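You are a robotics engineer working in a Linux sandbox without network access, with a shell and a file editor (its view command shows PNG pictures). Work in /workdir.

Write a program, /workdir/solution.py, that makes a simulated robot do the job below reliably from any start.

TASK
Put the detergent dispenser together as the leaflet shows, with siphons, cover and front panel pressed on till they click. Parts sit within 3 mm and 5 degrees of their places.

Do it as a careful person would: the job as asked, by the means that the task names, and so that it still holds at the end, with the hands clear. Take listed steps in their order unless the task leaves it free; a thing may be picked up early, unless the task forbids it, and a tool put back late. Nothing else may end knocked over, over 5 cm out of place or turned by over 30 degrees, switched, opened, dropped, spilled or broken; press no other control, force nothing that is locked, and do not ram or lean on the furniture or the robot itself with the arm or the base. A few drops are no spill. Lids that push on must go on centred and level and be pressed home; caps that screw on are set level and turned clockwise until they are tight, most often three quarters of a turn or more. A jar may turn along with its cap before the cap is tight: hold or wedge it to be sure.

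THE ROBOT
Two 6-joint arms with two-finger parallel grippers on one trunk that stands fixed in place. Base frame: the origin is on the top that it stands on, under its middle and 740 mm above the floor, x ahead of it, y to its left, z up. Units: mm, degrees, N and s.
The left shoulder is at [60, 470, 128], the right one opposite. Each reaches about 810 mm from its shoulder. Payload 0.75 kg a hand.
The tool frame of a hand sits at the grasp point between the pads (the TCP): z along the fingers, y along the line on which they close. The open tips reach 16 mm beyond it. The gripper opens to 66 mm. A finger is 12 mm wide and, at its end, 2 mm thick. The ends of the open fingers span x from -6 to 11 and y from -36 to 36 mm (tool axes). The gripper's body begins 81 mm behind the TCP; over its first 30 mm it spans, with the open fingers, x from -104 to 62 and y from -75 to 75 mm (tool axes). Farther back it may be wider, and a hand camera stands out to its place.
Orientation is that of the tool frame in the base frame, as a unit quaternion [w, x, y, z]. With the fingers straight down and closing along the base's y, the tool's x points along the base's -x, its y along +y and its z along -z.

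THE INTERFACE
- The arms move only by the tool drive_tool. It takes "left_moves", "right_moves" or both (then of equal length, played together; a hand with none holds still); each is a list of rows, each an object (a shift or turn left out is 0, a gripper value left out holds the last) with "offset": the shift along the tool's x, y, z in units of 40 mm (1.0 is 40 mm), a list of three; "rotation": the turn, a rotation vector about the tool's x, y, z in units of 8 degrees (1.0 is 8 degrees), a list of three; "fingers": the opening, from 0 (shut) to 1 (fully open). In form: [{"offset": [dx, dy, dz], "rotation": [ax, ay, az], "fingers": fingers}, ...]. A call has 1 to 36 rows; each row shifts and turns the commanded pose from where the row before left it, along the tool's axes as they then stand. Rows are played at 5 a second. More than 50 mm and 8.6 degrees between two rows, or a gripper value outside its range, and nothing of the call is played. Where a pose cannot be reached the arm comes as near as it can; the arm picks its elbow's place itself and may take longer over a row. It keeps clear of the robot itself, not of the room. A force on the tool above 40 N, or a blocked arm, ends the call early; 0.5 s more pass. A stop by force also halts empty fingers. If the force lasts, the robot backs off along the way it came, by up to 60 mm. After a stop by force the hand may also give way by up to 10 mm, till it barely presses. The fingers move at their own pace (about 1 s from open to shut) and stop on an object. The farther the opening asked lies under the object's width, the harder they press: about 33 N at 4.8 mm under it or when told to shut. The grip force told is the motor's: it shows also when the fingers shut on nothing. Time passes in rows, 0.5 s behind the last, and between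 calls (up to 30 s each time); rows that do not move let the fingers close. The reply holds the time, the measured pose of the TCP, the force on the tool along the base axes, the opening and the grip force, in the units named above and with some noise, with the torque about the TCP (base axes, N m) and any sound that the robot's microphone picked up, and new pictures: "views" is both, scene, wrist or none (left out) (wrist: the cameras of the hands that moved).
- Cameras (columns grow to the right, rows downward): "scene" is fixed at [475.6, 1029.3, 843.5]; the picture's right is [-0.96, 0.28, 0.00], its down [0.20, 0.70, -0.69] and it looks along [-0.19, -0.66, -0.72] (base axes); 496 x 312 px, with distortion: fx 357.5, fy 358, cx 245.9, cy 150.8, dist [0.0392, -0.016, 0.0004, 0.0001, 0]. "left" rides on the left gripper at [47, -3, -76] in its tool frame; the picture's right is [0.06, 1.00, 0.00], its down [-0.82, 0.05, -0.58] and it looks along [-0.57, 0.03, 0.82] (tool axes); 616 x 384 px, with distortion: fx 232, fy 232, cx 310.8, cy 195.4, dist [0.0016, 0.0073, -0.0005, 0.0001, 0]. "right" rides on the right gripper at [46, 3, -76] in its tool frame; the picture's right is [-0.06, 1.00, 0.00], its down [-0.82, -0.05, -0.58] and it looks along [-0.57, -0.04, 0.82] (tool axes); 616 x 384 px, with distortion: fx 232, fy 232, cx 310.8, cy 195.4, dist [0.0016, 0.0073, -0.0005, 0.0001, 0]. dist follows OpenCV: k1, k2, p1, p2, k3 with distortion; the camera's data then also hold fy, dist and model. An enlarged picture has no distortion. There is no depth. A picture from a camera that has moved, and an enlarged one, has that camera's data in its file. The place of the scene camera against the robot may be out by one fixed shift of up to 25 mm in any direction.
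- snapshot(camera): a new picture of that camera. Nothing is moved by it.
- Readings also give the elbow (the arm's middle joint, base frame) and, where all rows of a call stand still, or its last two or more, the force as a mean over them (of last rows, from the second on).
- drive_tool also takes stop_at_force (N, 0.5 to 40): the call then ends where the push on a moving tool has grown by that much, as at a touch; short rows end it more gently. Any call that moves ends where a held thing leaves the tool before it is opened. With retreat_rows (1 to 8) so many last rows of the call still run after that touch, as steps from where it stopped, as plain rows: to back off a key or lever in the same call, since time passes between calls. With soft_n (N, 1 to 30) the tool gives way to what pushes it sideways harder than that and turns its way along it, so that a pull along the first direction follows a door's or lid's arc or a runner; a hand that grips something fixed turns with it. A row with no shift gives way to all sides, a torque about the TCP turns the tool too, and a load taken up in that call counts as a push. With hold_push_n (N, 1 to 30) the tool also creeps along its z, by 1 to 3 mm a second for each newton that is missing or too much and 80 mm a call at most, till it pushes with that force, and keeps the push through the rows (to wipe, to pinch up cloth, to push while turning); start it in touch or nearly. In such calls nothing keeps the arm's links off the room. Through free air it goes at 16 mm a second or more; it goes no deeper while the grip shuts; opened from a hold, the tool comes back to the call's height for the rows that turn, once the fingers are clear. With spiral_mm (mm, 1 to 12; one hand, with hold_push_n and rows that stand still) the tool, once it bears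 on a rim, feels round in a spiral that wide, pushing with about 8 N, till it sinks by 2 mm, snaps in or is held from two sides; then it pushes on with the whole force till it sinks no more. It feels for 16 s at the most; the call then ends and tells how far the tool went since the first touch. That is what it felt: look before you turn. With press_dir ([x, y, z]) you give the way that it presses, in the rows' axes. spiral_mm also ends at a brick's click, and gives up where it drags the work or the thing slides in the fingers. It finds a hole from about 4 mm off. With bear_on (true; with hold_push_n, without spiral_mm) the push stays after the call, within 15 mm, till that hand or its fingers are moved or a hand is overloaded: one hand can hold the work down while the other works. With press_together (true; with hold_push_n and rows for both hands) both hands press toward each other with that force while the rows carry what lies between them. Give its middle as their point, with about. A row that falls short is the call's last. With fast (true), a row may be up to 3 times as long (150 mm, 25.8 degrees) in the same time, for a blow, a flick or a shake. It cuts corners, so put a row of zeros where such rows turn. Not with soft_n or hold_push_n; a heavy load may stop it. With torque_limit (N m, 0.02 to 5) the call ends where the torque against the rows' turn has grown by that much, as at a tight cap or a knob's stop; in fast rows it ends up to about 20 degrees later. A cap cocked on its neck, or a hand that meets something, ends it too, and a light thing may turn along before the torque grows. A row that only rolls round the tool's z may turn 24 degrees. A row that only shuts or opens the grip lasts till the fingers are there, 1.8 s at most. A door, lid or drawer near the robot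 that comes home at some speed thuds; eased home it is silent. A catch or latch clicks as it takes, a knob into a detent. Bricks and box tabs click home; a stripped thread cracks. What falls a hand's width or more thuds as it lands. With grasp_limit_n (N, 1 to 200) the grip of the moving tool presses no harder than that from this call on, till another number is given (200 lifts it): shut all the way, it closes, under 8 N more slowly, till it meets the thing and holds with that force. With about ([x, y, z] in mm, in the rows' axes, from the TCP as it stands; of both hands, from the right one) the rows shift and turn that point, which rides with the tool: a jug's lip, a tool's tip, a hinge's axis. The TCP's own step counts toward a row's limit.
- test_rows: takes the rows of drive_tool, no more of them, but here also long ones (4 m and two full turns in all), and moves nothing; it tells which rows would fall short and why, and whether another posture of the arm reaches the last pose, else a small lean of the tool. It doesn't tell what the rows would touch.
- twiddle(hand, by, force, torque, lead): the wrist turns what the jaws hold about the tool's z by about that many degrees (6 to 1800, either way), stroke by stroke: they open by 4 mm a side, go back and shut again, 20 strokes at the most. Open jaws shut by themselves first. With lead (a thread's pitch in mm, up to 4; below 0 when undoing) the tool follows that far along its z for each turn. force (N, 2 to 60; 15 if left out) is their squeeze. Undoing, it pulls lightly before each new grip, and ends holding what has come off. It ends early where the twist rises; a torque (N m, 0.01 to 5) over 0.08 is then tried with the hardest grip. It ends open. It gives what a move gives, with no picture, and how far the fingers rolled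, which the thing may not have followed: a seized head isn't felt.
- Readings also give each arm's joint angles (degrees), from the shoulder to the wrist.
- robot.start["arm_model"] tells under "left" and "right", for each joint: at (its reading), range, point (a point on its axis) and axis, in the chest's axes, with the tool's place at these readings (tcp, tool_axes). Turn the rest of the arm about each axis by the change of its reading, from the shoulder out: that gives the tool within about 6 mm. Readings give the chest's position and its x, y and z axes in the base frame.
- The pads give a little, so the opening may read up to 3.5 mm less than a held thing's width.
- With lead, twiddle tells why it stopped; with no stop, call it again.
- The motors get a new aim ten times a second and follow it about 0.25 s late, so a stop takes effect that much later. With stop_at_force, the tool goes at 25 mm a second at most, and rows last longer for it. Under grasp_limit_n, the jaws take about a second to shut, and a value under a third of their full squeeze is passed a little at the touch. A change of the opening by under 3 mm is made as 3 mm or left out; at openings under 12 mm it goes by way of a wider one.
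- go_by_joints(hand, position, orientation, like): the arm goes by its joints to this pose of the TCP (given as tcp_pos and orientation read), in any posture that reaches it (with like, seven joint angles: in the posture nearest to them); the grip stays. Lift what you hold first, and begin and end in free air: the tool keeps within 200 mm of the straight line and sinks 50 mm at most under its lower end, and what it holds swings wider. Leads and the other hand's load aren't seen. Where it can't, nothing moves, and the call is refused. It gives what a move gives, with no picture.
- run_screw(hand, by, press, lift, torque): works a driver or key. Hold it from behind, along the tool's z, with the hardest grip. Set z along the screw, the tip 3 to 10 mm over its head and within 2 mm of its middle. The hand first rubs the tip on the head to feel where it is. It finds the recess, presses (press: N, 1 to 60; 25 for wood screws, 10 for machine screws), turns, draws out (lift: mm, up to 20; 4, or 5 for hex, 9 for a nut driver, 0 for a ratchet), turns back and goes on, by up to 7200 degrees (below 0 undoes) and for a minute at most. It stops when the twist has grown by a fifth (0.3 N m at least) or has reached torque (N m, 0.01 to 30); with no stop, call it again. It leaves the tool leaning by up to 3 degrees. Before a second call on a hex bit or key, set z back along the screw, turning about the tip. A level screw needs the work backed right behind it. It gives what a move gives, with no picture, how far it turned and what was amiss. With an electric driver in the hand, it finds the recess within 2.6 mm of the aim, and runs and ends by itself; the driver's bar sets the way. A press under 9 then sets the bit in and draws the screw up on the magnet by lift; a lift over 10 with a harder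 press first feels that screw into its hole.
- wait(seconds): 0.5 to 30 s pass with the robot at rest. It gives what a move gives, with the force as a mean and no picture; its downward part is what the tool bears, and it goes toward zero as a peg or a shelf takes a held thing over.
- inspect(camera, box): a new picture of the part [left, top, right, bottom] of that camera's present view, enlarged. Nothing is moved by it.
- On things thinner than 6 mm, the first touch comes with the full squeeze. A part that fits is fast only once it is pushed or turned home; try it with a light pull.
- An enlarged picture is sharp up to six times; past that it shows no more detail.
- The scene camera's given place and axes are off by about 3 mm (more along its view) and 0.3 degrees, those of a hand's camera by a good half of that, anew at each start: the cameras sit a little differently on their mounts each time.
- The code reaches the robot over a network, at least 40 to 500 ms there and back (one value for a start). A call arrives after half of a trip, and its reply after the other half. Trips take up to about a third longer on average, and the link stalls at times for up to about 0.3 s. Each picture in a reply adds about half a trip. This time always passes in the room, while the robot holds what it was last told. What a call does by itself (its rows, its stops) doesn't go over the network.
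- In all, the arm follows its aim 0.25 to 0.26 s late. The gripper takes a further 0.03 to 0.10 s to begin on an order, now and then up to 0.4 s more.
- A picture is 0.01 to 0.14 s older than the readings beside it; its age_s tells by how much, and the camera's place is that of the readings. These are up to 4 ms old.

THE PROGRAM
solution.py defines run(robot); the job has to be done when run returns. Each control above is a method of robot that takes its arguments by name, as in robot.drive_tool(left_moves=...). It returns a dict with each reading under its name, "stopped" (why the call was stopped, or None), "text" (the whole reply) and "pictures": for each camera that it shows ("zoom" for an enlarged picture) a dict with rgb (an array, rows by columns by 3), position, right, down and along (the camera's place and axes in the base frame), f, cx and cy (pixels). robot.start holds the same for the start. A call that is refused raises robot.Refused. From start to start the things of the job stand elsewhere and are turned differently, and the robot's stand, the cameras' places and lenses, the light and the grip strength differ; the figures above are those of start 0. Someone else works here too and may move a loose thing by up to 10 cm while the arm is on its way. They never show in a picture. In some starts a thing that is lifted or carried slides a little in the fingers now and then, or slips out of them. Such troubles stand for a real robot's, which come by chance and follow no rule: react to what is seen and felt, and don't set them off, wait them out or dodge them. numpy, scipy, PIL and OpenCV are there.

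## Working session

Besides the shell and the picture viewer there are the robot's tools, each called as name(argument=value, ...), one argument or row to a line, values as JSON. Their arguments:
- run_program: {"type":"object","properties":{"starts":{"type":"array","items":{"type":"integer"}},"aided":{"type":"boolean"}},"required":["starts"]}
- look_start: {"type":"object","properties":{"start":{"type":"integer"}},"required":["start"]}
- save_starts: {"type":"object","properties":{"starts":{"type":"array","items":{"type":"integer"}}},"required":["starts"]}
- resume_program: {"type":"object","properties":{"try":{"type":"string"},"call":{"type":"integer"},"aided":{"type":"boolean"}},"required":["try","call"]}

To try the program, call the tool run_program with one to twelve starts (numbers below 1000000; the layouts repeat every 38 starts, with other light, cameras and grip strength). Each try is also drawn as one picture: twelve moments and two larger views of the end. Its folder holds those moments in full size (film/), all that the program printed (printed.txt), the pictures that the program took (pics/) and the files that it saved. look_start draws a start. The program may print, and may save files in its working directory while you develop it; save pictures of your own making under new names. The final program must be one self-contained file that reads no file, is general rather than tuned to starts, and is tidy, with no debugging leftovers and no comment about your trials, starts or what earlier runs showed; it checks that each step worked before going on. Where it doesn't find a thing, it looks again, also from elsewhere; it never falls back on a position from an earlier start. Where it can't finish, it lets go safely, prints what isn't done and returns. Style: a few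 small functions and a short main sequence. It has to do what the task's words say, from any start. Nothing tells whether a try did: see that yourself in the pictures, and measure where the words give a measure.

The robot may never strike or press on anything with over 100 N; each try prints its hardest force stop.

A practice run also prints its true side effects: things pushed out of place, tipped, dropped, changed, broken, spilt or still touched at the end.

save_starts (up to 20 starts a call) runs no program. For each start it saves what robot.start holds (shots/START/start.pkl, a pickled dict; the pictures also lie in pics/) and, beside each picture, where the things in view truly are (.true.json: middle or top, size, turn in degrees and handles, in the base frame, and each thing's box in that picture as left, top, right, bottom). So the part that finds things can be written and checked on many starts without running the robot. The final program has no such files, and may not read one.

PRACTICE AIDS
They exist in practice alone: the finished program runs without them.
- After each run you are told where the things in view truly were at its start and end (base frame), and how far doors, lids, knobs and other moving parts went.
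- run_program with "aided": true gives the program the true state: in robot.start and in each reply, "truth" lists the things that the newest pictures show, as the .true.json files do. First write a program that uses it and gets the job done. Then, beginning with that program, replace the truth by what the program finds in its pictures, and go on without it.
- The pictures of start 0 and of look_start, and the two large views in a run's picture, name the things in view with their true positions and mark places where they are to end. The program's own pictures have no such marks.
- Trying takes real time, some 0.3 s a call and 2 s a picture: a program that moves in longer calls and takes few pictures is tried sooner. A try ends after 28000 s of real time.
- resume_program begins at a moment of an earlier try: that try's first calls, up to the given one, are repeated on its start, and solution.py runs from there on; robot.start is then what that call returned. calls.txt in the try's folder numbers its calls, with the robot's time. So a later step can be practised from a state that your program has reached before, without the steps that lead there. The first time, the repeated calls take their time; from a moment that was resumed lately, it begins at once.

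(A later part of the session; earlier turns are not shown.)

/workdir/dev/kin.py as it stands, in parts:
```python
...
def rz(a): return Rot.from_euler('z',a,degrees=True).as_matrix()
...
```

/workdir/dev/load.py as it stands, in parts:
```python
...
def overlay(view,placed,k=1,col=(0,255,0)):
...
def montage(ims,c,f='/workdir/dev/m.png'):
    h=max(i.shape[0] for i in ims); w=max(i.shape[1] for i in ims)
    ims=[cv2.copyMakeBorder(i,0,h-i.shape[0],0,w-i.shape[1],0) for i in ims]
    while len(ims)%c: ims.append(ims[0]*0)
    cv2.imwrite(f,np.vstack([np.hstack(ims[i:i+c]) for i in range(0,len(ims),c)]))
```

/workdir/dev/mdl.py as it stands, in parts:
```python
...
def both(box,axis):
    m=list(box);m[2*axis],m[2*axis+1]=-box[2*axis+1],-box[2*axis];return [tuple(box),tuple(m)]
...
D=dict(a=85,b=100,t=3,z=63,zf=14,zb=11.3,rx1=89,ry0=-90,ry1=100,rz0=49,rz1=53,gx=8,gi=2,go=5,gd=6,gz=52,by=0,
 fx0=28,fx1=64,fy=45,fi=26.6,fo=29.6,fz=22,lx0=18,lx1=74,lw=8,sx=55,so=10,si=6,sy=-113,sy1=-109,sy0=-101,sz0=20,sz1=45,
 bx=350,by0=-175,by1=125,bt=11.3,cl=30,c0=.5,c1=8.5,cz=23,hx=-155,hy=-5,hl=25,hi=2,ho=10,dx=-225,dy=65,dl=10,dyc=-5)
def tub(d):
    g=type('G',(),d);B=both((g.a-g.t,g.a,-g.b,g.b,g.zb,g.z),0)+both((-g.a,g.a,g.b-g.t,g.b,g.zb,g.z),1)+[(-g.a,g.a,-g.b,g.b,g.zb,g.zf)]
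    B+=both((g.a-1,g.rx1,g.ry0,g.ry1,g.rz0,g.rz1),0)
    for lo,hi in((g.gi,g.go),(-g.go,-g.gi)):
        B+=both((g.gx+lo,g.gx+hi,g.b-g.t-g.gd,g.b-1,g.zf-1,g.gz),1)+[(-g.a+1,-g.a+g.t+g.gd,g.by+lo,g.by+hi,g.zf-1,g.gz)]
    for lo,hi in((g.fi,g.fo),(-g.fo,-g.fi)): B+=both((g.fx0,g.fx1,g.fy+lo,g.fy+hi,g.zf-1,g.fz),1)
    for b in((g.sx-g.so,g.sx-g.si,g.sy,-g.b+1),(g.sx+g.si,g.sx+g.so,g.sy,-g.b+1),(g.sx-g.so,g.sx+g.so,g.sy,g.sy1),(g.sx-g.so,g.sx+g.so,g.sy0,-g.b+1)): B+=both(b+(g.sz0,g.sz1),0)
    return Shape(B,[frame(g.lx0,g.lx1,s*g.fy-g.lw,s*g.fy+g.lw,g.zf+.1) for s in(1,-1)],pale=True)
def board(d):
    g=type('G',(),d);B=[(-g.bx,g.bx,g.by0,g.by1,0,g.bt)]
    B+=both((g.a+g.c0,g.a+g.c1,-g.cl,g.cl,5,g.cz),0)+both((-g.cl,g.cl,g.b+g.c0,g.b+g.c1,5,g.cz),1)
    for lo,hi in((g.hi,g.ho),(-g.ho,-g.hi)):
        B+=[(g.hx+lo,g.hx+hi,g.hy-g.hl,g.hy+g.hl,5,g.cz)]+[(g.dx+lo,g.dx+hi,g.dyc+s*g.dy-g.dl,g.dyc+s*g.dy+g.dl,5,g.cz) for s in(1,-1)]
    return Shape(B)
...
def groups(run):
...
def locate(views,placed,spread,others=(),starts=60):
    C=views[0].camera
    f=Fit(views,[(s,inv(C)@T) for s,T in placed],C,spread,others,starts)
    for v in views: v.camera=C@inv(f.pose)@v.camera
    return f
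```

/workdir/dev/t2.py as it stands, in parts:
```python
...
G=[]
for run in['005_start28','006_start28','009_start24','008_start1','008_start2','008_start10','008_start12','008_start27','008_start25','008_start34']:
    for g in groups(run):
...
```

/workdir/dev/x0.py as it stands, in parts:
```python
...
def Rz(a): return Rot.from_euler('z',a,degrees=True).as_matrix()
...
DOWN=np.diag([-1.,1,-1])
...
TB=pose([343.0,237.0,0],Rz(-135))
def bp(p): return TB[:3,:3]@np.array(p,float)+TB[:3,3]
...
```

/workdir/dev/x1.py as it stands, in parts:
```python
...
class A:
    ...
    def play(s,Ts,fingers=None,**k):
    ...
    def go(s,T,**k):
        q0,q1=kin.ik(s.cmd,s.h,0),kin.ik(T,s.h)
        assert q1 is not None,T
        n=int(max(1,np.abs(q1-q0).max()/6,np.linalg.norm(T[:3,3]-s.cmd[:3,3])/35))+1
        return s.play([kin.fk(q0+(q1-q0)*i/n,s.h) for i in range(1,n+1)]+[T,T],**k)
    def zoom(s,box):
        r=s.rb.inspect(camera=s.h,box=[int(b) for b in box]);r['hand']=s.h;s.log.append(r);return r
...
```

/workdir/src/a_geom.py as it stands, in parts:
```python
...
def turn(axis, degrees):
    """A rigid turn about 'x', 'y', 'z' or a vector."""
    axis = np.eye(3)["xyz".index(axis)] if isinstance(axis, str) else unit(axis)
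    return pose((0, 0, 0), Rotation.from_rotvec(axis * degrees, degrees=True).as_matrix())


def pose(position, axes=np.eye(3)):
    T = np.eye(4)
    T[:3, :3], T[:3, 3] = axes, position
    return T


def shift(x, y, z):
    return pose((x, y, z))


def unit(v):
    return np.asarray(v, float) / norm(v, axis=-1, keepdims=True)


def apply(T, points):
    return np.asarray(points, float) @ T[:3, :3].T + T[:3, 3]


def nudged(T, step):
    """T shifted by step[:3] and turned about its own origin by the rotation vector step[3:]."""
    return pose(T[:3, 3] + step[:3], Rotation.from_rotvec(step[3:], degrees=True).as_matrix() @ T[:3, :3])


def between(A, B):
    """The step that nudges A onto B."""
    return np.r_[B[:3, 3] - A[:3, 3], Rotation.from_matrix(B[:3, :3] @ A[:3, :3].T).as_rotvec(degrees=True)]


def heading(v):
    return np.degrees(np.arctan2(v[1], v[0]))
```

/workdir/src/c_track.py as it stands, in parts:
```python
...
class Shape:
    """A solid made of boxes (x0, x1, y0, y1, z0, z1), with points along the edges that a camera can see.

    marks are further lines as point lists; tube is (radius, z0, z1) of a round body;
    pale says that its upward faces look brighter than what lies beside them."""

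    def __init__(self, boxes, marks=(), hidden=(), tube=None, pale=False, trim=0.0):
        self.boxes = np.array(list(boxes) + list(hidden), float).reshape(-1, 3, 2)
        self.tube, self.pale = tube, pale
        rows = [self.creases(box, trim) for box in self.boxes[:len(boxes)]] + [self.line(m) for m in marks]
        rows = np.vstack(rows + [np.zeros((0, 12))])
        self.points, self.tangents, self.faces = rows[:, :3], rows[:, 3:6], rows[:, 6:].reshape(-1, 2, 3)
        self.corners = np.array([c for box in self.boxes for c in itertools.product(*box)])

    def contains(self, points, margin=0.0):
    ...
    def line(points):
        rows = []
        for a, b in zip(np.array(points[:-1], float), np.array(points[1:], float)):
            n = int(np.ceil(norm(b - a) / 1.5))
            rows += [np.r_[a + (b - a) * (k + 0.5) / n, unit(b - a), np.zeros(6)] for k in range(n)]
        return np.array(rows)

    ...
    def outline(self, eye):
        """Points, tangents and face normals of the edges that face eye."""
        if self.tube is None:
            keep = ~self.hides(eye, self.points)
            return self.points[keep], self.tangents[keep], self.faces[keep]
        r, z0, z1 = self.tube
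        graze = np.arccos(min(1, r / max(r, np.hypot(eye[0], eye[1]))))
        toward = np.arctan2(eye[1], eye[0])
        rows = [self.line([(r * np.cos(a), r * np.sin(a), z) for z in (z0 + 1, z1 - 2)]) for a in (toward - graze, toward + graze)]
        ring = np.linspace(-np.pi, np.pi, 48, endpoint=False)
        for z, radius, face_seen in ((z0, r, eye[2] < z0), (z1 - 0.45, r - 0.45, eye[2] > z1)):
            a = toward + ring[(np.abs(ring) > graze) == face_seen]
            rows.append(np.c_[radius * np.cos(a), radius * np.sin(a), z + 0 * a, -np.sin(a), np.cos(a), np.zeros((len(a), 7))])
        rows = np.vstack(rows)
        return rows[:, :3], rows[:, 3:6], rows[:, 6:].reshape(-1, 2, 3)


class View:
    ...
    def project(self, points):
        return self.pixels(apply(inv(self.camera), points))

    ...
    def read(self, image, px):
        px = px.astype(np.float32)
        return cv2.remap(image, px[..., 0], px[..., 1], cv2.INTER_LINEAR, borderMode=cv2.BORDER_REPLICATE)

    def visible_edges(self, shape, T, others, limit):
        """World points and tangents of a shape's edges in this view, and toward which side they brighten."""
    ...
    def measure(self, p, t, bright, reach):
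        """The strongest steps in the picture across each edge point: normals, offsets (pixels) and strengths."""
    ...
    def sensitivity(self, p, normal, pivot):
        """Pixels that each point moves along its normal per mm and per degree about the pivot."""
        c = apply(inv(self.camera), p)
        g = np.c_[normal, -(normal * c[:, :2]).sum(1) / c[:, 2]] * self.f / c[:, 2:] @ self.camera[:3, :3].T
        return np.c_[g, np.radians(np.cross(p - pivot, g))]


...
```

View /workdir/dev/m.png

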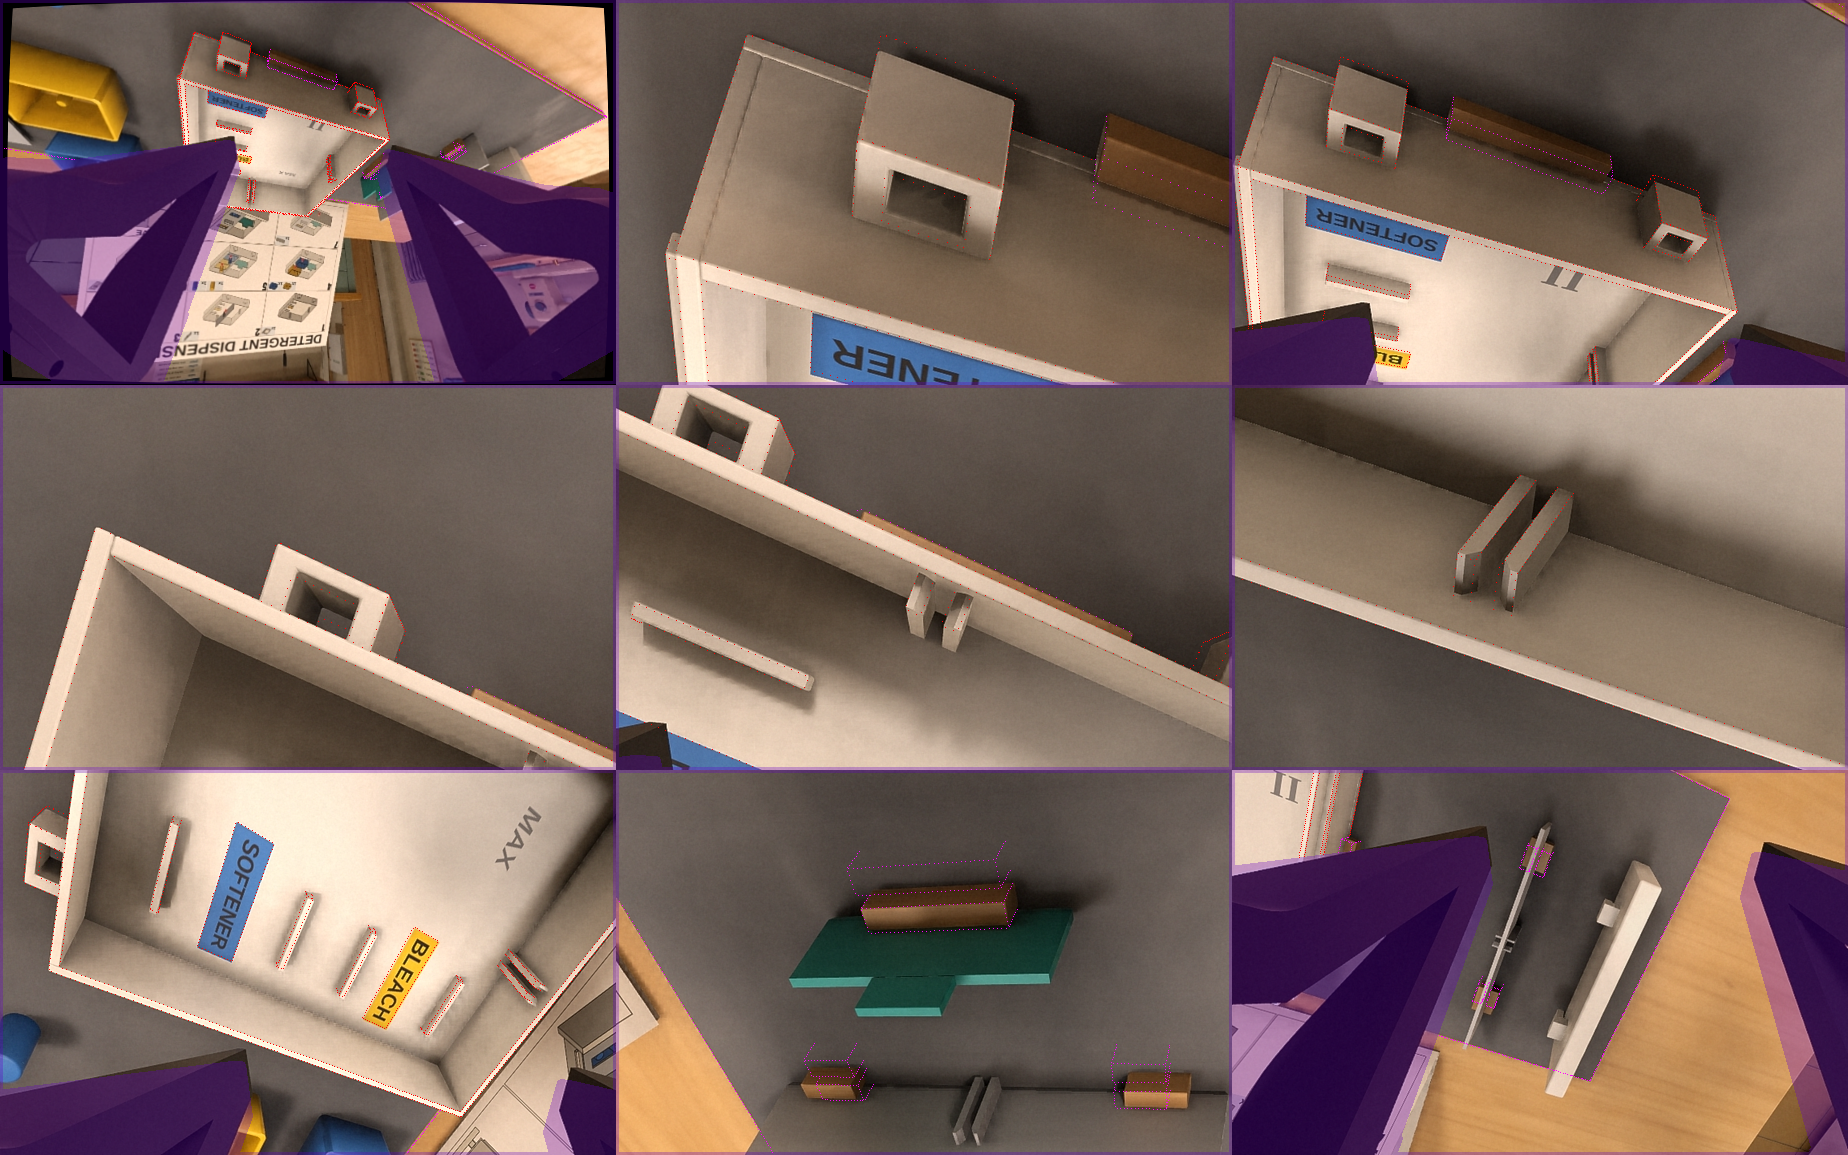

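```bash
cd /workdir/dev; cat >> mdl.py <<'E'
D.update(hl=20,cz=20,sz0=22,fz=24,dy=66,
 dL=96.5,dT=1.5,dH=48,dri=2,dro=5,drd=7.5,drz=38,drz0=1,
 bL=43.5,bT=1.5,bH=40,btw=13,bZ=54,
 pL=95,pT=14,pH=72,hkx=55,hkw=7,hky=14,hkz0=41,hkz1=51,pgw=5,pgy0=5,pgy1=12,pgz=24,
 cW=39,cL=100,cz0=6,cz1=9,chx=18,chy=5,chz=25,wx=20,wy0=32,wy1=60,
 iA=35,iB=26,iH=40,iT=2.5,iP=3,iPz=25)
def G_(d): return type('G',(),d)
def divider(d):
    g=G_(d);return Shape([(-g.dL,g.dL,-g.dT,g.dT,0,g.dH)]+both((g.dri,g.dro,-g.drd,g.drd,g.drz0,g.drz),0),pale=True)
def baffle(d):
    g=G_(d);return Shape([(-g.bL,g.bL,-g.bT,g.bT,0,g.bH),(-g.btw,g.btw,-g.bT,g.bT,30,g.bZ)],pale=True)
def panel(d):
    g=G_(d);return Shape([(-g.pL,g.pL,-g.pT,0,0,g.pH)]+both((g.hkx-g.hkw,g.hkx+g.hkw,-1,g.hky,g.hkz0,g.hkz1),0)+both((g.hkx-g.pgw,g.hkx+g.pgw,g.pgy0,g.pgy1,g.pgz,g.hkz0+1),0),pale=True)
def cover(d):
    g=G_(d);z=(g.cz0,g.cz1)
    return Shape(both((g.wx,g.cW,-g.cL,g.cL)+z,0)+both((-g.cW,g.cW,g.wy1,g.cL)+z,1)+[(-g.cW,g.cW,-g.wy0,g.wy0)+z,(-g.chx,g.chx,-g.chy,g.chy,g.cz1-1,g.chz)],pale=True)
def insert(d):
    g=G_(d);a=np.linspace(0,2*np.pi,13)
    return Shape(both((g.iA-g.iT,g.iA,-g.iB,g.iB,0,g.iH),0)+both((-g.iA,g.iA,g.iB-g.iT,g.iB,0,g.iH),1)+[(-g.iA,g.iA,-g.iB,g.iB,0,2)],[np.c_[g.iP*np.cos(a),g.iP*np.sin(a),a*0+g.iPz]],pale=True,trim=4)
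MK=dict(tub=tub,board=board,divider=divider,baffle=baffle,panel=panel,cover=cover,insert=insert)
E
cat > bundle.py <<'E'
from mdl import *
from scipy.spatial import cKDTree
import os
I=np.eye(4);z=11.3
P={'tub':('tub',I),'board':('board',I),'divider':('divider',shift(-225,-5,z)@turn('z',90)),'baffle':('baffle',shift(-155,-4.5,z)@turn('z',90)),
 'panel':('panel',shift(-298,-5,z)@turn('z',-90)),'cover':('cover',shift(296,-5,z)),'i1':('insert',shift(180,70,z)),'i2':('insert',shift(180,-20,z))}
G=groups('005_start28')+groups('006_start28')
for g in G:
    for v in g['views']: v.camera=v.read_cam.copy()
if os.path.exists('bundle.pkl') and len(sys.argv)<2:
    d0,P,cams=pickle.load(open('bundle.pkl','rb'));D.update(d0)
    for g,c in zip(G,cams):
        for v,cc in zip(g['views'],c): v.camera=cc
else:
    S={k:f(D) for k,f in MK.items()}
    for g in G: locate(g['views'],[(S[m],T) for m,T in P.values()],[3,3,3,.8,.8,.8],starts=100)
if os.path.exists('over.py'): exec(open('over.py').read())
fixed={'b','bx','dH','bZ','pH','chz','iH','by1'}-{'bx','by1'}
keys=[k for k in D if k not in fixed];pn=[n for n in P if n not in('tub','board')]
for it,(reach,sig) in enumerate(((9,3.5),(8,2.5),(6,1.8),(4,1.2),(3,1),(3,.8))):
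    S={k:f(D) for k,f in MK.items()};dP={m:{} for m in MK}
    for k in keys:
        d=dict(D);d[k]+=.03
        for m in MK:
            s2=MK[m](d)
            if s2.points.shape==S[m].points.shape and np.allclose(s2.points,S[m].points): continue
            key=lambda s:np.c_[s.points,s.faces.reshape(-1,6)*20,s.tangents*20]
            dist,j=cKDTree(key(s2)).query(key(S[m]));dd=(s2.points[j]-S[m].points)/.03
            dd-=S[m].tangents*(dd*S[m].tangents).sum(1,keepdims=True);dd[(dist>1.2)|(norm(dd,axis=1)>3)]=0;dP[m][k]=dd
    n=len(keys)+6*len(pn)+6*len(G);H=np.zeros((n,n));b=np.zeros(n);res=[]
    for gi,g in enumerate(G):
        for v in g['views']:
            for name,(m,T) in P.items():
                p,t,br=v.visible_edges(S[m],T,[(S[m2],T2) for n2,(m2,T2) in P.items() if n2!=name],2500)
                if not len(p): continue
                nr,off,st=v.measure(p,t,br,reach);like=st*np.exp(-.5*(off/sig)**2);j=like.argmax(1);ar=np.arange(len(p))
                w=like[ar,j]/(like.sum(1)+.15);o=off[ar,j];J=np.zeros((len(p),n))
                Jc=v.sensitivity(p,nr,v.camera[:3,3]);c0=len(keys)+6*len(pn)+6*gi;J[:,c0:c0+6]=-Jc
                if name in pn: c0=len(keys)+6*pn.index(name);J[:,c0:c0+6]=v.sensitivity(p,nr,T[:3,3])
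                idx=cKDTree(S[m].points).query(apply(inv(T),p))[1]
                for k,dd in dP[m].items(): J[:,keys.index(k)]=(Jc[:,:3]*(dd[idx]@T[:3,:3].T)).sum(1)
                H+=J.T@(J*w[:,None]);b+=J.T@(w*o);res.append(like[ar,j])
    reg=np.r_[np.ones(len(keys))*1,np.tile([1,1,1e4,1e5,1e5,1],len(pn)),np.ones(6*len(G))*.3]
    x=np.linalg.solve(H+np.diag(reg),b);sd=np.sqrt(np.diag(inv(H+np.diag(reg))))
    for i,k in enumerate(keys): D[k]+=x[i]
    for i,nm in enumerate(pn): P[nm]=(P[nm][0],nudged(P[nm][1],x[len(keys)+6*i:][:6]))
    for gi,g in enumerate(G):
        for v in g['views']: v.camera=nudged(v.camera,x[len(keys)+6*len(pn)+6*gi:][:6])
print(np.concatenate(res).mean(),' '.join(f"{k}={D[k]:.2f}"+('?' if sd[i]>.15 else '') for i,k in enumerate(keys)))
for nm in pn: print(nm,P[nm][1][:3,3],round(heading(P[nm][1][:3,0]),2),end='; ')
pickle.dump((D,P,[[v.camera for v in g['views']] for g in G]),open('bundle.pkl','wb'))
S={k:f(D) for k,f in MK.items()};placed=[(S[m],T) for m,T in P.values()]
V={v.idx:v for g in G if g['run'][:3]=='006' for v in g['views']}
montage([overlay(V[i],placed) for i in (26,27,33,34,43,48,54,59,38)],3)
E
python3 bundle.py new
```

```text
0.591526478176128 a=85.33 t=2.90 z=63.30 zf=15.49 zb=11.49 rx1=89.52 ry0=-89.43? ry1=99.80? rz0=49.02 rz1=51.54 gx=8.10 gi=1.90 go=5.13 gd=5.90 gz=51.28? by=0.23 fx0=28.29 fx1=64.15 fy=45.02 fi=26.82 fo=29.73 fz=25.12 lx0=18.16 lx1=73.98 lw=7.83 sx=55.32 so=10.01 si=5.55 sy=-112.57 sy1=-109.92 sy0=-100.23 sz0=23.46 sz1=45.27 bx=350.27 by0=-174.56 by1=124.19 bt=10.92 cl=30.03 c0=0.01 c1=8.92 cz=18.34 hx=-156.08 hy=-2.90 hl=25.71 hi=-0.32? ho=7.38 dx=-227.78 dy=71.80 dl=12.31 dyc=-2.93 dL=96.80 dT=1.60 dri=1.95 dro=5.18 drd=7.53 drz=36.15 drz0=1.94? bL=43.89 bT=1.52 bH=37.82 btw=13.78 pL=95.14 pT=14.74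 hkx=55.12 hkw=7.97 hky=13.35 hkz0=44.23 hkz1=44.22 pgw=5.25 pgy0=5.02 pgy1=11.12 pgz=19.37 cW=39.32 cL=100.09 cz0=7.09 cz1=7.25 chx=19.64 chy=5.64 wx=23.91 wy0=38.47? wy1=63.73 iA=34.29 iB=25.43 iT=2.07 iP=2.82 iPz=30.08
divider [-225.68   -4.98   11.26] 89.86; baffle [-155.66   -4.76   11.32] 89.82; panel [-298.63   -5.03   11.23] -90.07; cover [296.21  -4.71  11.29] -0.04; i1 [180.97  70.89  11.31] -0.17; i2 [180.53 -19.72  11.39] -0.02; 
```

View /workdir/dev/m.png

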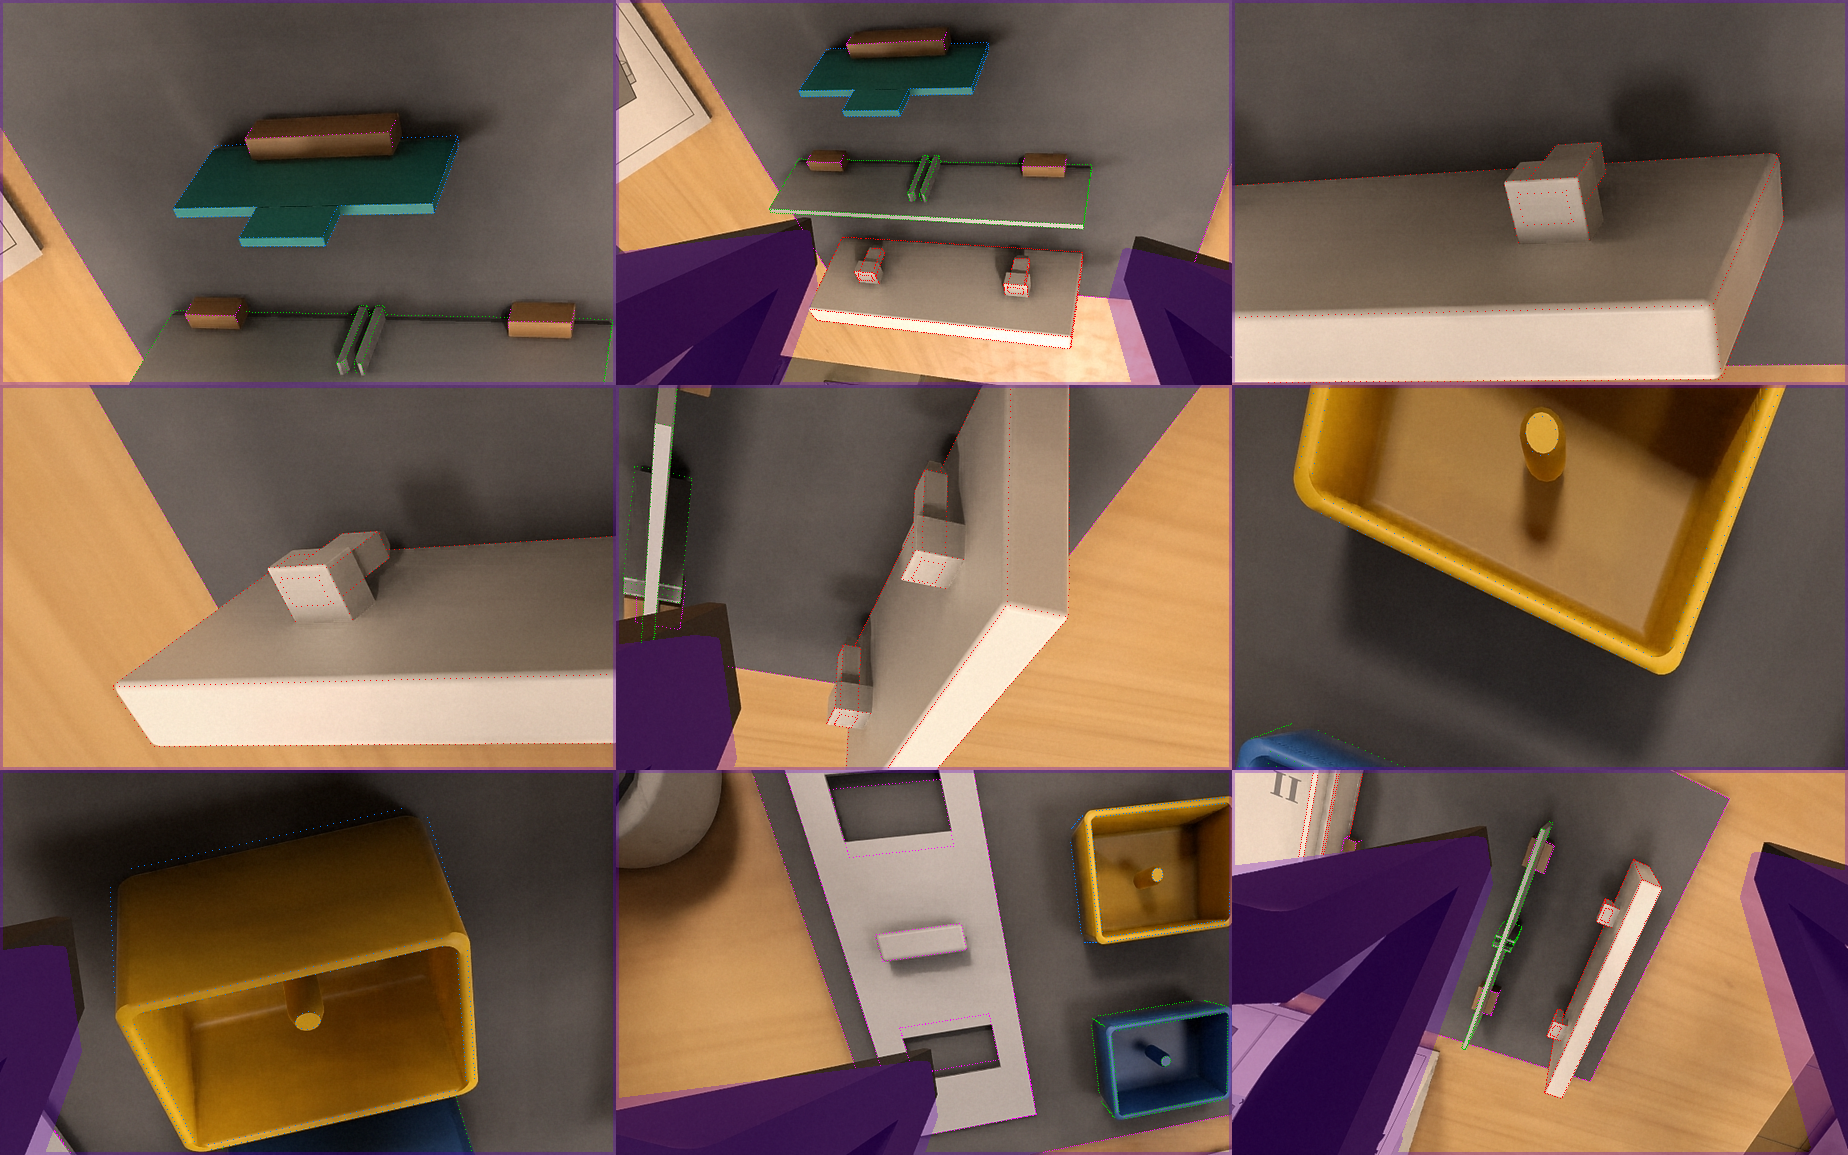

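```bash
cd /workdir/dev; python3 - <<'E'
import re
s=open('../src/c_track.py').read()
s=s.replace('''    marks are further lines as point lists; tube is (radius, z0, z1) of a round body;
    pale says that its upward faces look brighter than what lies beside them."""

    def __init__(self, boxes, marks=(), hidden=(), tube=None, pale=False, trim=0.0):''','''    marks are further lines as point lists; tube is (radius, z0, z1) of a round body; rounding gives the radius
    of the edges; pale says that its upward faces look brighter than what lies beside them."""

    def __init__(self, boxes, marks=(), hidden=(), tube=None, rounding=lambda p, t: 0, pale=False, trim=0.0):''')
s=s.replace('''        self.corners = np.array''','''        self.radii = np.array([rounding(p, t) for p, t in zip(self.points, self.tangents)], float)
        self.corners = np.array''')
s=s.replace('''            return self.points[keep], self.tangents[keep], self.faces[keep]
''','''            p, t, faces = self.points[keep], self.tangents[keep], self.faces[keep]
            corner, rim = faces.sum(1), unit(np.cross(t, eye - p))
            rim *= np.sign((rim * corner).sum(1, keepdims=True))
            both_seen = (np.einsum("nkc,nc->nk", faces, eye - p) > 0).all(1, keepdims=True)
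            return p + self.radii[keep, None] * (np.where(both_seen, corner * 0.707, rim) - corner), t, faces
''')
open('../src/c_track.py','w').write(s)
s=open('mdl.py').read()
s=s.replace("g.hl,5,g.cz)]","g.hl,5,g.hz)]").replace("g.dl,5,g.cz)","g.dl,5,g.hz)").replace("D.update(hl=20,","D.update(hz=23,hl=20,")
s=s.replace("g.hkz0+1),0),pale=True)","g.hkz0+1),0),pale=True,rounding=lambda p,t:1.2*(p[1]<.1))")
s=s.replace("pale=True,trim=4)","pale=True,trim=4,rounding=lambda p,t:0 if abs(p[0])<10 and abs(p[1])<10 else 4 if p[2]<1 or t[2] else 1.1)")
open('mdl.py','w').write(s)
s=open('bundle.py').read()
s=s.replace("idx=cKDTree(S[m].points).query(apply(inv(T),p))[1]","idx=cKDTree(np.c_[S[m].points,S[m].tangents*9]).query(np.c_[apply(inv(T),p),t@T[:3,:3]*9])[1]")
s=s.replace("montage([overlay(V[i],placed) for i in (26,27,33,34,43,48,54,59,38)],3)",'''
def rect(v,T,x0,x1,y0,y1,k):
    X,Y=np.meshgrid(np.arange(x0,x1,1/k),np.arange(y1,y0,-1/k));im=v.read(v.rgb[...,::-1].copy(),v.project(apply(T,np.dstack([X,Y,X*0]))))
    for x in range(x0,x1,5): cv2.line(im,((x-x0)*k,0),((x-x0)*k,8),(0,0,255));cv2.putText(im,str(x) if x%10==0 or k>7 else '',((x-x0)*k,20),0,0.35,(0,0,255))
    for y in range(y0,y1,5): cv2.line(im,(0,(y1-y)*k),(8,(y1-y)*k),(0,0,255));cv2.putText(im,str(y) if y%10==0 or k>7 else '',(10,(y1-y)*k),0,0.35,(0,0,255))
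    return im
Tp=P['panel'][1]@turn('x',90);Td=P['divider'][1]@turn('x',90)
montage([rect(V[59],P['cover'][1]@shift(0,0,D['cz1'])@turn('z',90),-105,105,-45,45,3),rect(V[27],Tp@shift(0,0,-11.2),30,80,5,50,9),rect(V[26],Td@shift(0,0,7.5),-25,25,0,45,9),
 overlay(V[26],placed),overlay(V[43],placed),overlay(V[54],placed)],3)''')
open('bundle.py','w').write(s)
E
cat > over.py <<'E'
D.update(hx=-155.5,hy=-4.5,hi=2,ho=8,hl=25,hz=23.4,dx=-225.5,dyc=-5,dy=70,dl=10,hkz0=35,pgz=17,iA=35,iB=26,iT=2.5,wy0=42,cz0=6,cz1=8.5)
E
python3 bundle.py
```

```text
0.6318674198876765 a=85.27 t=2.90 z=63.25 zf=15.64 zb=11.61 rx1=89.49 ry0=-89.29? ry1=99.87? rz0=48.99 rz1=51.45 gx=8.11 gi=1.90 go=5.12 gd=5.89 gz=50.84? by=0.19 fx0=28.27 fx1=64.09 fy=45.00 fi=26.80 fo=29.72 fz=25.21 lx0=18.17 lx1=73.94 lw=7.83 sx=55.28 so=10.00 si=5.54 sy=-112.53 sy1=-109.87 sy0=-99.81? sz0=23.48 sz1=45.21 bx=350.05 by0=-174.41 by1=124.33 bt=10.87 cl=30.11 c0=-0.23? c1=8.88 cz=17.99 hx=-155.43 hy=-4.85 hl=25.09 hi=2.10 ho=9.06 dx=-225.56 dy=70.30 dl=12.01 dyc=-4.93 hz=23.10 dL=96.75 dT=1.60 dri=1.90 dro=5.20 drd=7.53 drz=36.09 drz0=3.15 bL=43.87 bT=1.53 bH=37.84 btw=13.77 pL=95.19 pT=15.61 hkx=55.13 hkw=7.97 hky=12.83 hkz0=34.18 hkz1=44.02 pgw=5.12 pgy0=4.59 pgy1=10.69 pgz=19.14 cW=39.27 cL=100.21 cz0=7.20 cz1=7.35 chx=19.64 chy=5.62 wx=23.87 wy0=44.22 wy1=64.80 iA=34.84 iB=25.84 iT=2.75 iP=2.82 iPz=30.09
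divider [-225.61   -4.92   11.24] 89.88; baffle [-155.6    -4.69   11.34] 89.88; panel [-298.14   -4.88   11.19] -90.04; cover [296.    -4.89  11.27] -0.09; i1 [180.69  70.7   11.28] 0.24; i2 [180.39 -19.79  11.46] -0.03; 
```

View /workdir/dev/m.png

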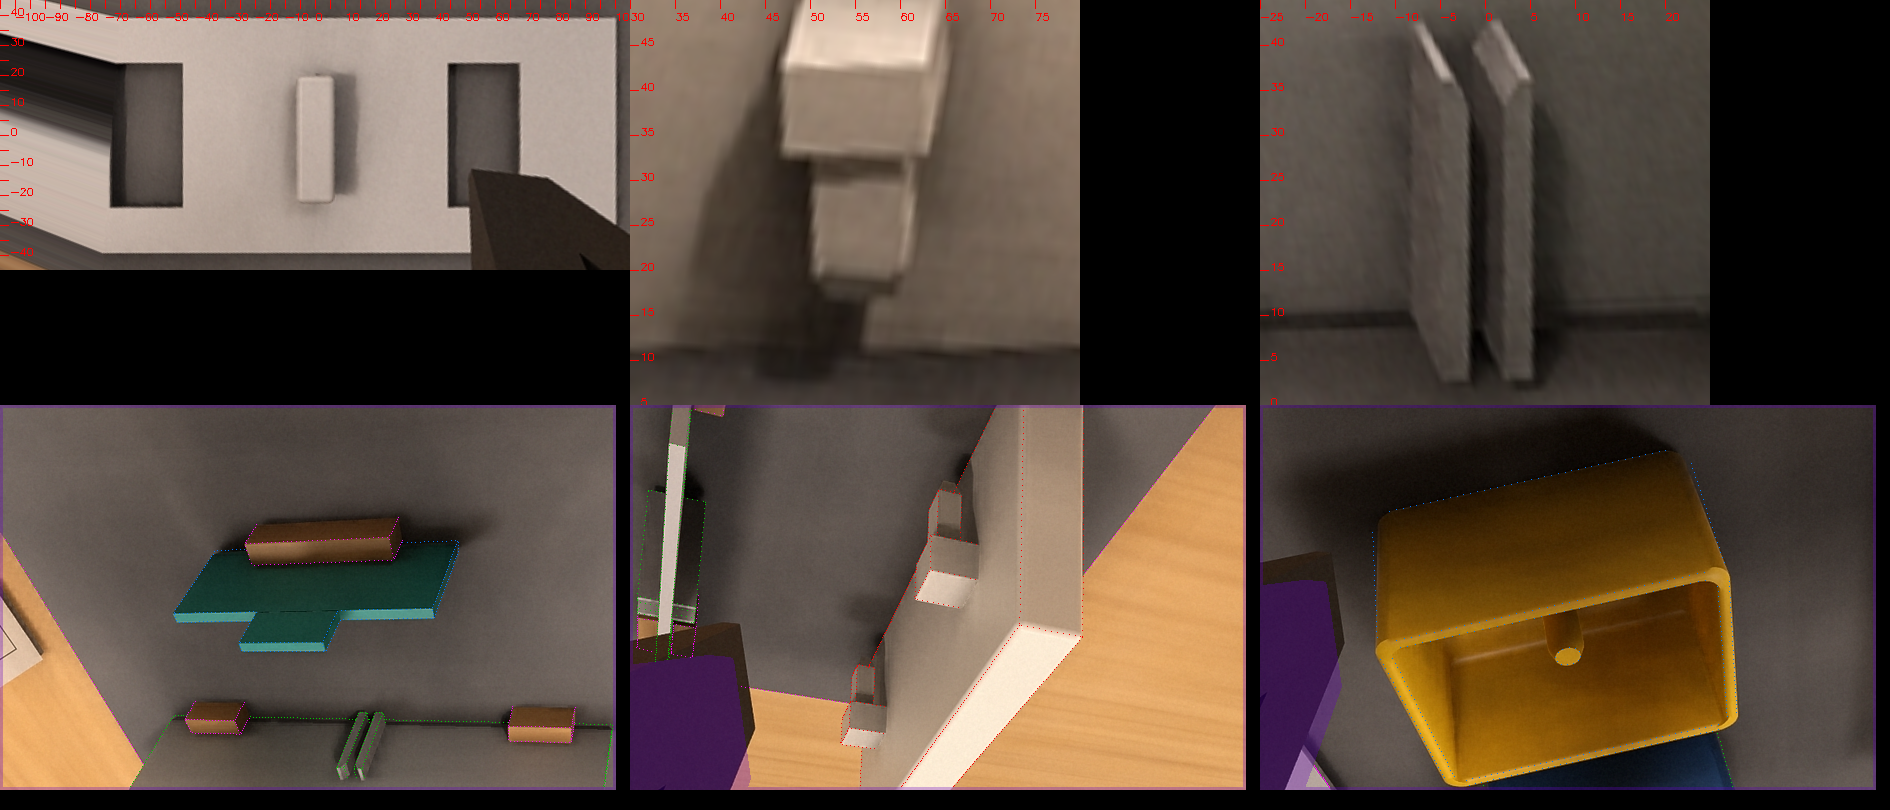

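```bash
cd /workdir
cat > solution.py <<'E'
import sys,time; sys.path.insert(0,'/workdir/dev')
from x1 import *
def run(robot):
    log=[robot.start];L=A(robot,'left',log)
    T=pose(bp([8,0,130]),Rz(-45)@DOWN)
    L.go(pose(bp([8,0,170]),Rz(-45)@DOWN));L.play([T,T,T],views='wrist');cm=[]
    for ax in range(3):
        for s in [1]*4+[-1]*7+[1]*3:
            T=T.copy();T[:3,3]+=TB[:3,ax]*1.5*s
            r=L.play([T,T,T]);z=L.zoom([130,0,490,224]);r['cmd']=T
    pickle.dump(log,open('log.pkl','wb'))
E
cat > dev/t3.py <<'E'
from mdl import *
D.update(pickle.load(open('bundle.pkl','rb'))[0]);I=np.eye(4);placed=[(tub(D),I),(board(D),I)]
for run in sys.argv[1:]:
    G=groups(run);E=I;print(run)
    for k,g in enumerate(G):
        v=g['views'][0];v.camera=E@v.camera
        f=locate([v],placed,[8,8,8,4,4,4] if k==0 else [1.5,1.5,1.5,.4,.4,.4],starts=200 if k==0 else 20);E=v.camera@inv(v.read_cam)
        if k==0: continue
        r=g['last'];c=inv(W)@r['cmd'];rd=v.read_cam@inv(g['mount']);tr=v.camera@inv(g['mount'])
        if k==1: c0,t0=c,between(rd,tr)
        print(between(c0,c)[:3].round(1),'read-cmd',between(c,rd).round(1),'true-read',(between(rd,tr)-t0).round(1),'F',(inv(W)[:3,:3]@r['left_mean force']).round(0))
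E
```

```text
(no output)
```

run_program(
  starts=[9,21],
  aided=true,
)

```text
start 9: the program ran to its end; ended at 62 s after 86 calls; force stops 0; side effects: none; picture: runs/010_start9/film.png
truly, at the start (base frame, mm): long divider middle [516.0, 382.0, 35.0], turned -45.0 degrees; liquid baffle middle [467.0, 332.0, 38.0], turned -45.0 degrees; softener insert middle [283.0, 42.0, 31.0], turned -135.0 degrees; bleach insert middle [215.0, 150.0, 31.0], turned -103.0 degrees; softener siphon middle [173.0, 194.0, 29.0], turned -135.0 degrees; bleach siphon middle [131.0, 152.0, 29.0], turned -135.0 degrees; insert cover middle [148.0, 14.0, 24.0], turned -135.0 degrees; front panel middle [568.0, 434.0, 47.0], turned 135.0 degrees; detergent dispenser middle [356.0, 224.0, 37.0], turned -135.0 degrees; grey work board middle [343.0, 237.0, 12.0], turned -135.0 degrees
truly, at the end (base frame, mm): long divider middle [516.0, 382.0, 35.0], turned -45.0 degrees; liquid baffle middle [467.0, 332.0, 38.0], turned -45.0 degrees; softener insert middle [283.0, 42.0, 31.0], turned -135.0 degrees; bleach insert middle [215.0, 150.0, 31.0], turned -103.0 degrees; softener siphon middle [173.0, 194.0, 29.0], turned -135.0 degrees; bleach siphon middle [131.0, 152.0, 29.0], turned -135.0 degrees; insert cover middle [148.0, 14.0, 24.0], turned -135.0 degrees; front panel middle [568.0, 434.0, 47.0], turned 135.0 degrees; detergent dispenser middle [356.0, 224.0, 37.0], turned -135.0 degrees; grey work board middle [343.0, 237.0, 12.0], turned -135.0 degrees; dispenser leaflet middle [558.0, 72.0, 133.0], turned -133.0 degrees

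start 21: the program ran to its end; ended at 56 s after 86 calls; force stops 0; side effects: none; picture: runs/010_start21/film.png
truly, at the start (base frame, mm): long divider middle [516.0, 382.0, 35.0], turned -45.0 degrees; liquid baffle middle [467.0, 332.0, 38.0], turned -45.0 degrees; softener insert middle [297.0, 68.0, 31.0], turned -18.0 degrees; bleach insert middle [192.0, 117.0, 31.0], turned -88.0 degrees; softener siphon middle [173.0, 194.0, 29.0], turned -135.0 degrees; bleach siphon middle [131.0, 152.0, 29.0], turned -135.0 degrees; insert cover middle [148.0, 14.0, 24.0], turned -135.0 degrees; front panel middle [568.0, 434.0, 47.0], turned 135.0 degrees; detergent dispenser middle [356.0, 224.0, 37.0], turned -135.0 degrees; grey work board middle [343.0, 237.0, 12.0], turned -135.0 degrees
truly, at the end (base frame, mm): long divider middle [516.0, 382.0, 35.0], turned -45.0 degrees; liquid baffle middle [467.0, 332.0, 38.0], turned -45.0 degrees; softener insert middle [297.0, 68.0, 31.0], turned -18.0 degrees; bleach insert middle [192.0, 117.0, 31.0], turned -88.0 degrees; softener siphon middle [173.0, 194.0, 29.0], turned -135.0 degrees; bleach siphon middle [131.0, 152.0, 29.0], turned -135.0 degrees; insert cover middle [148.0, 14.0, 24.0], turned -135.0 degrees; front panel middle [568.0, 434.0, 47.0], turned 135.0 degrees; detergent dispenser middle [356.0, 224.0, 37.0], turned -135.0 degrees; grey work board middle [343.0, 237.0, 12.0], turned -135.0 degrees; dispenser leaflet middle [552.0, 50.0, 133.0], turned -138.0 degrees
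```

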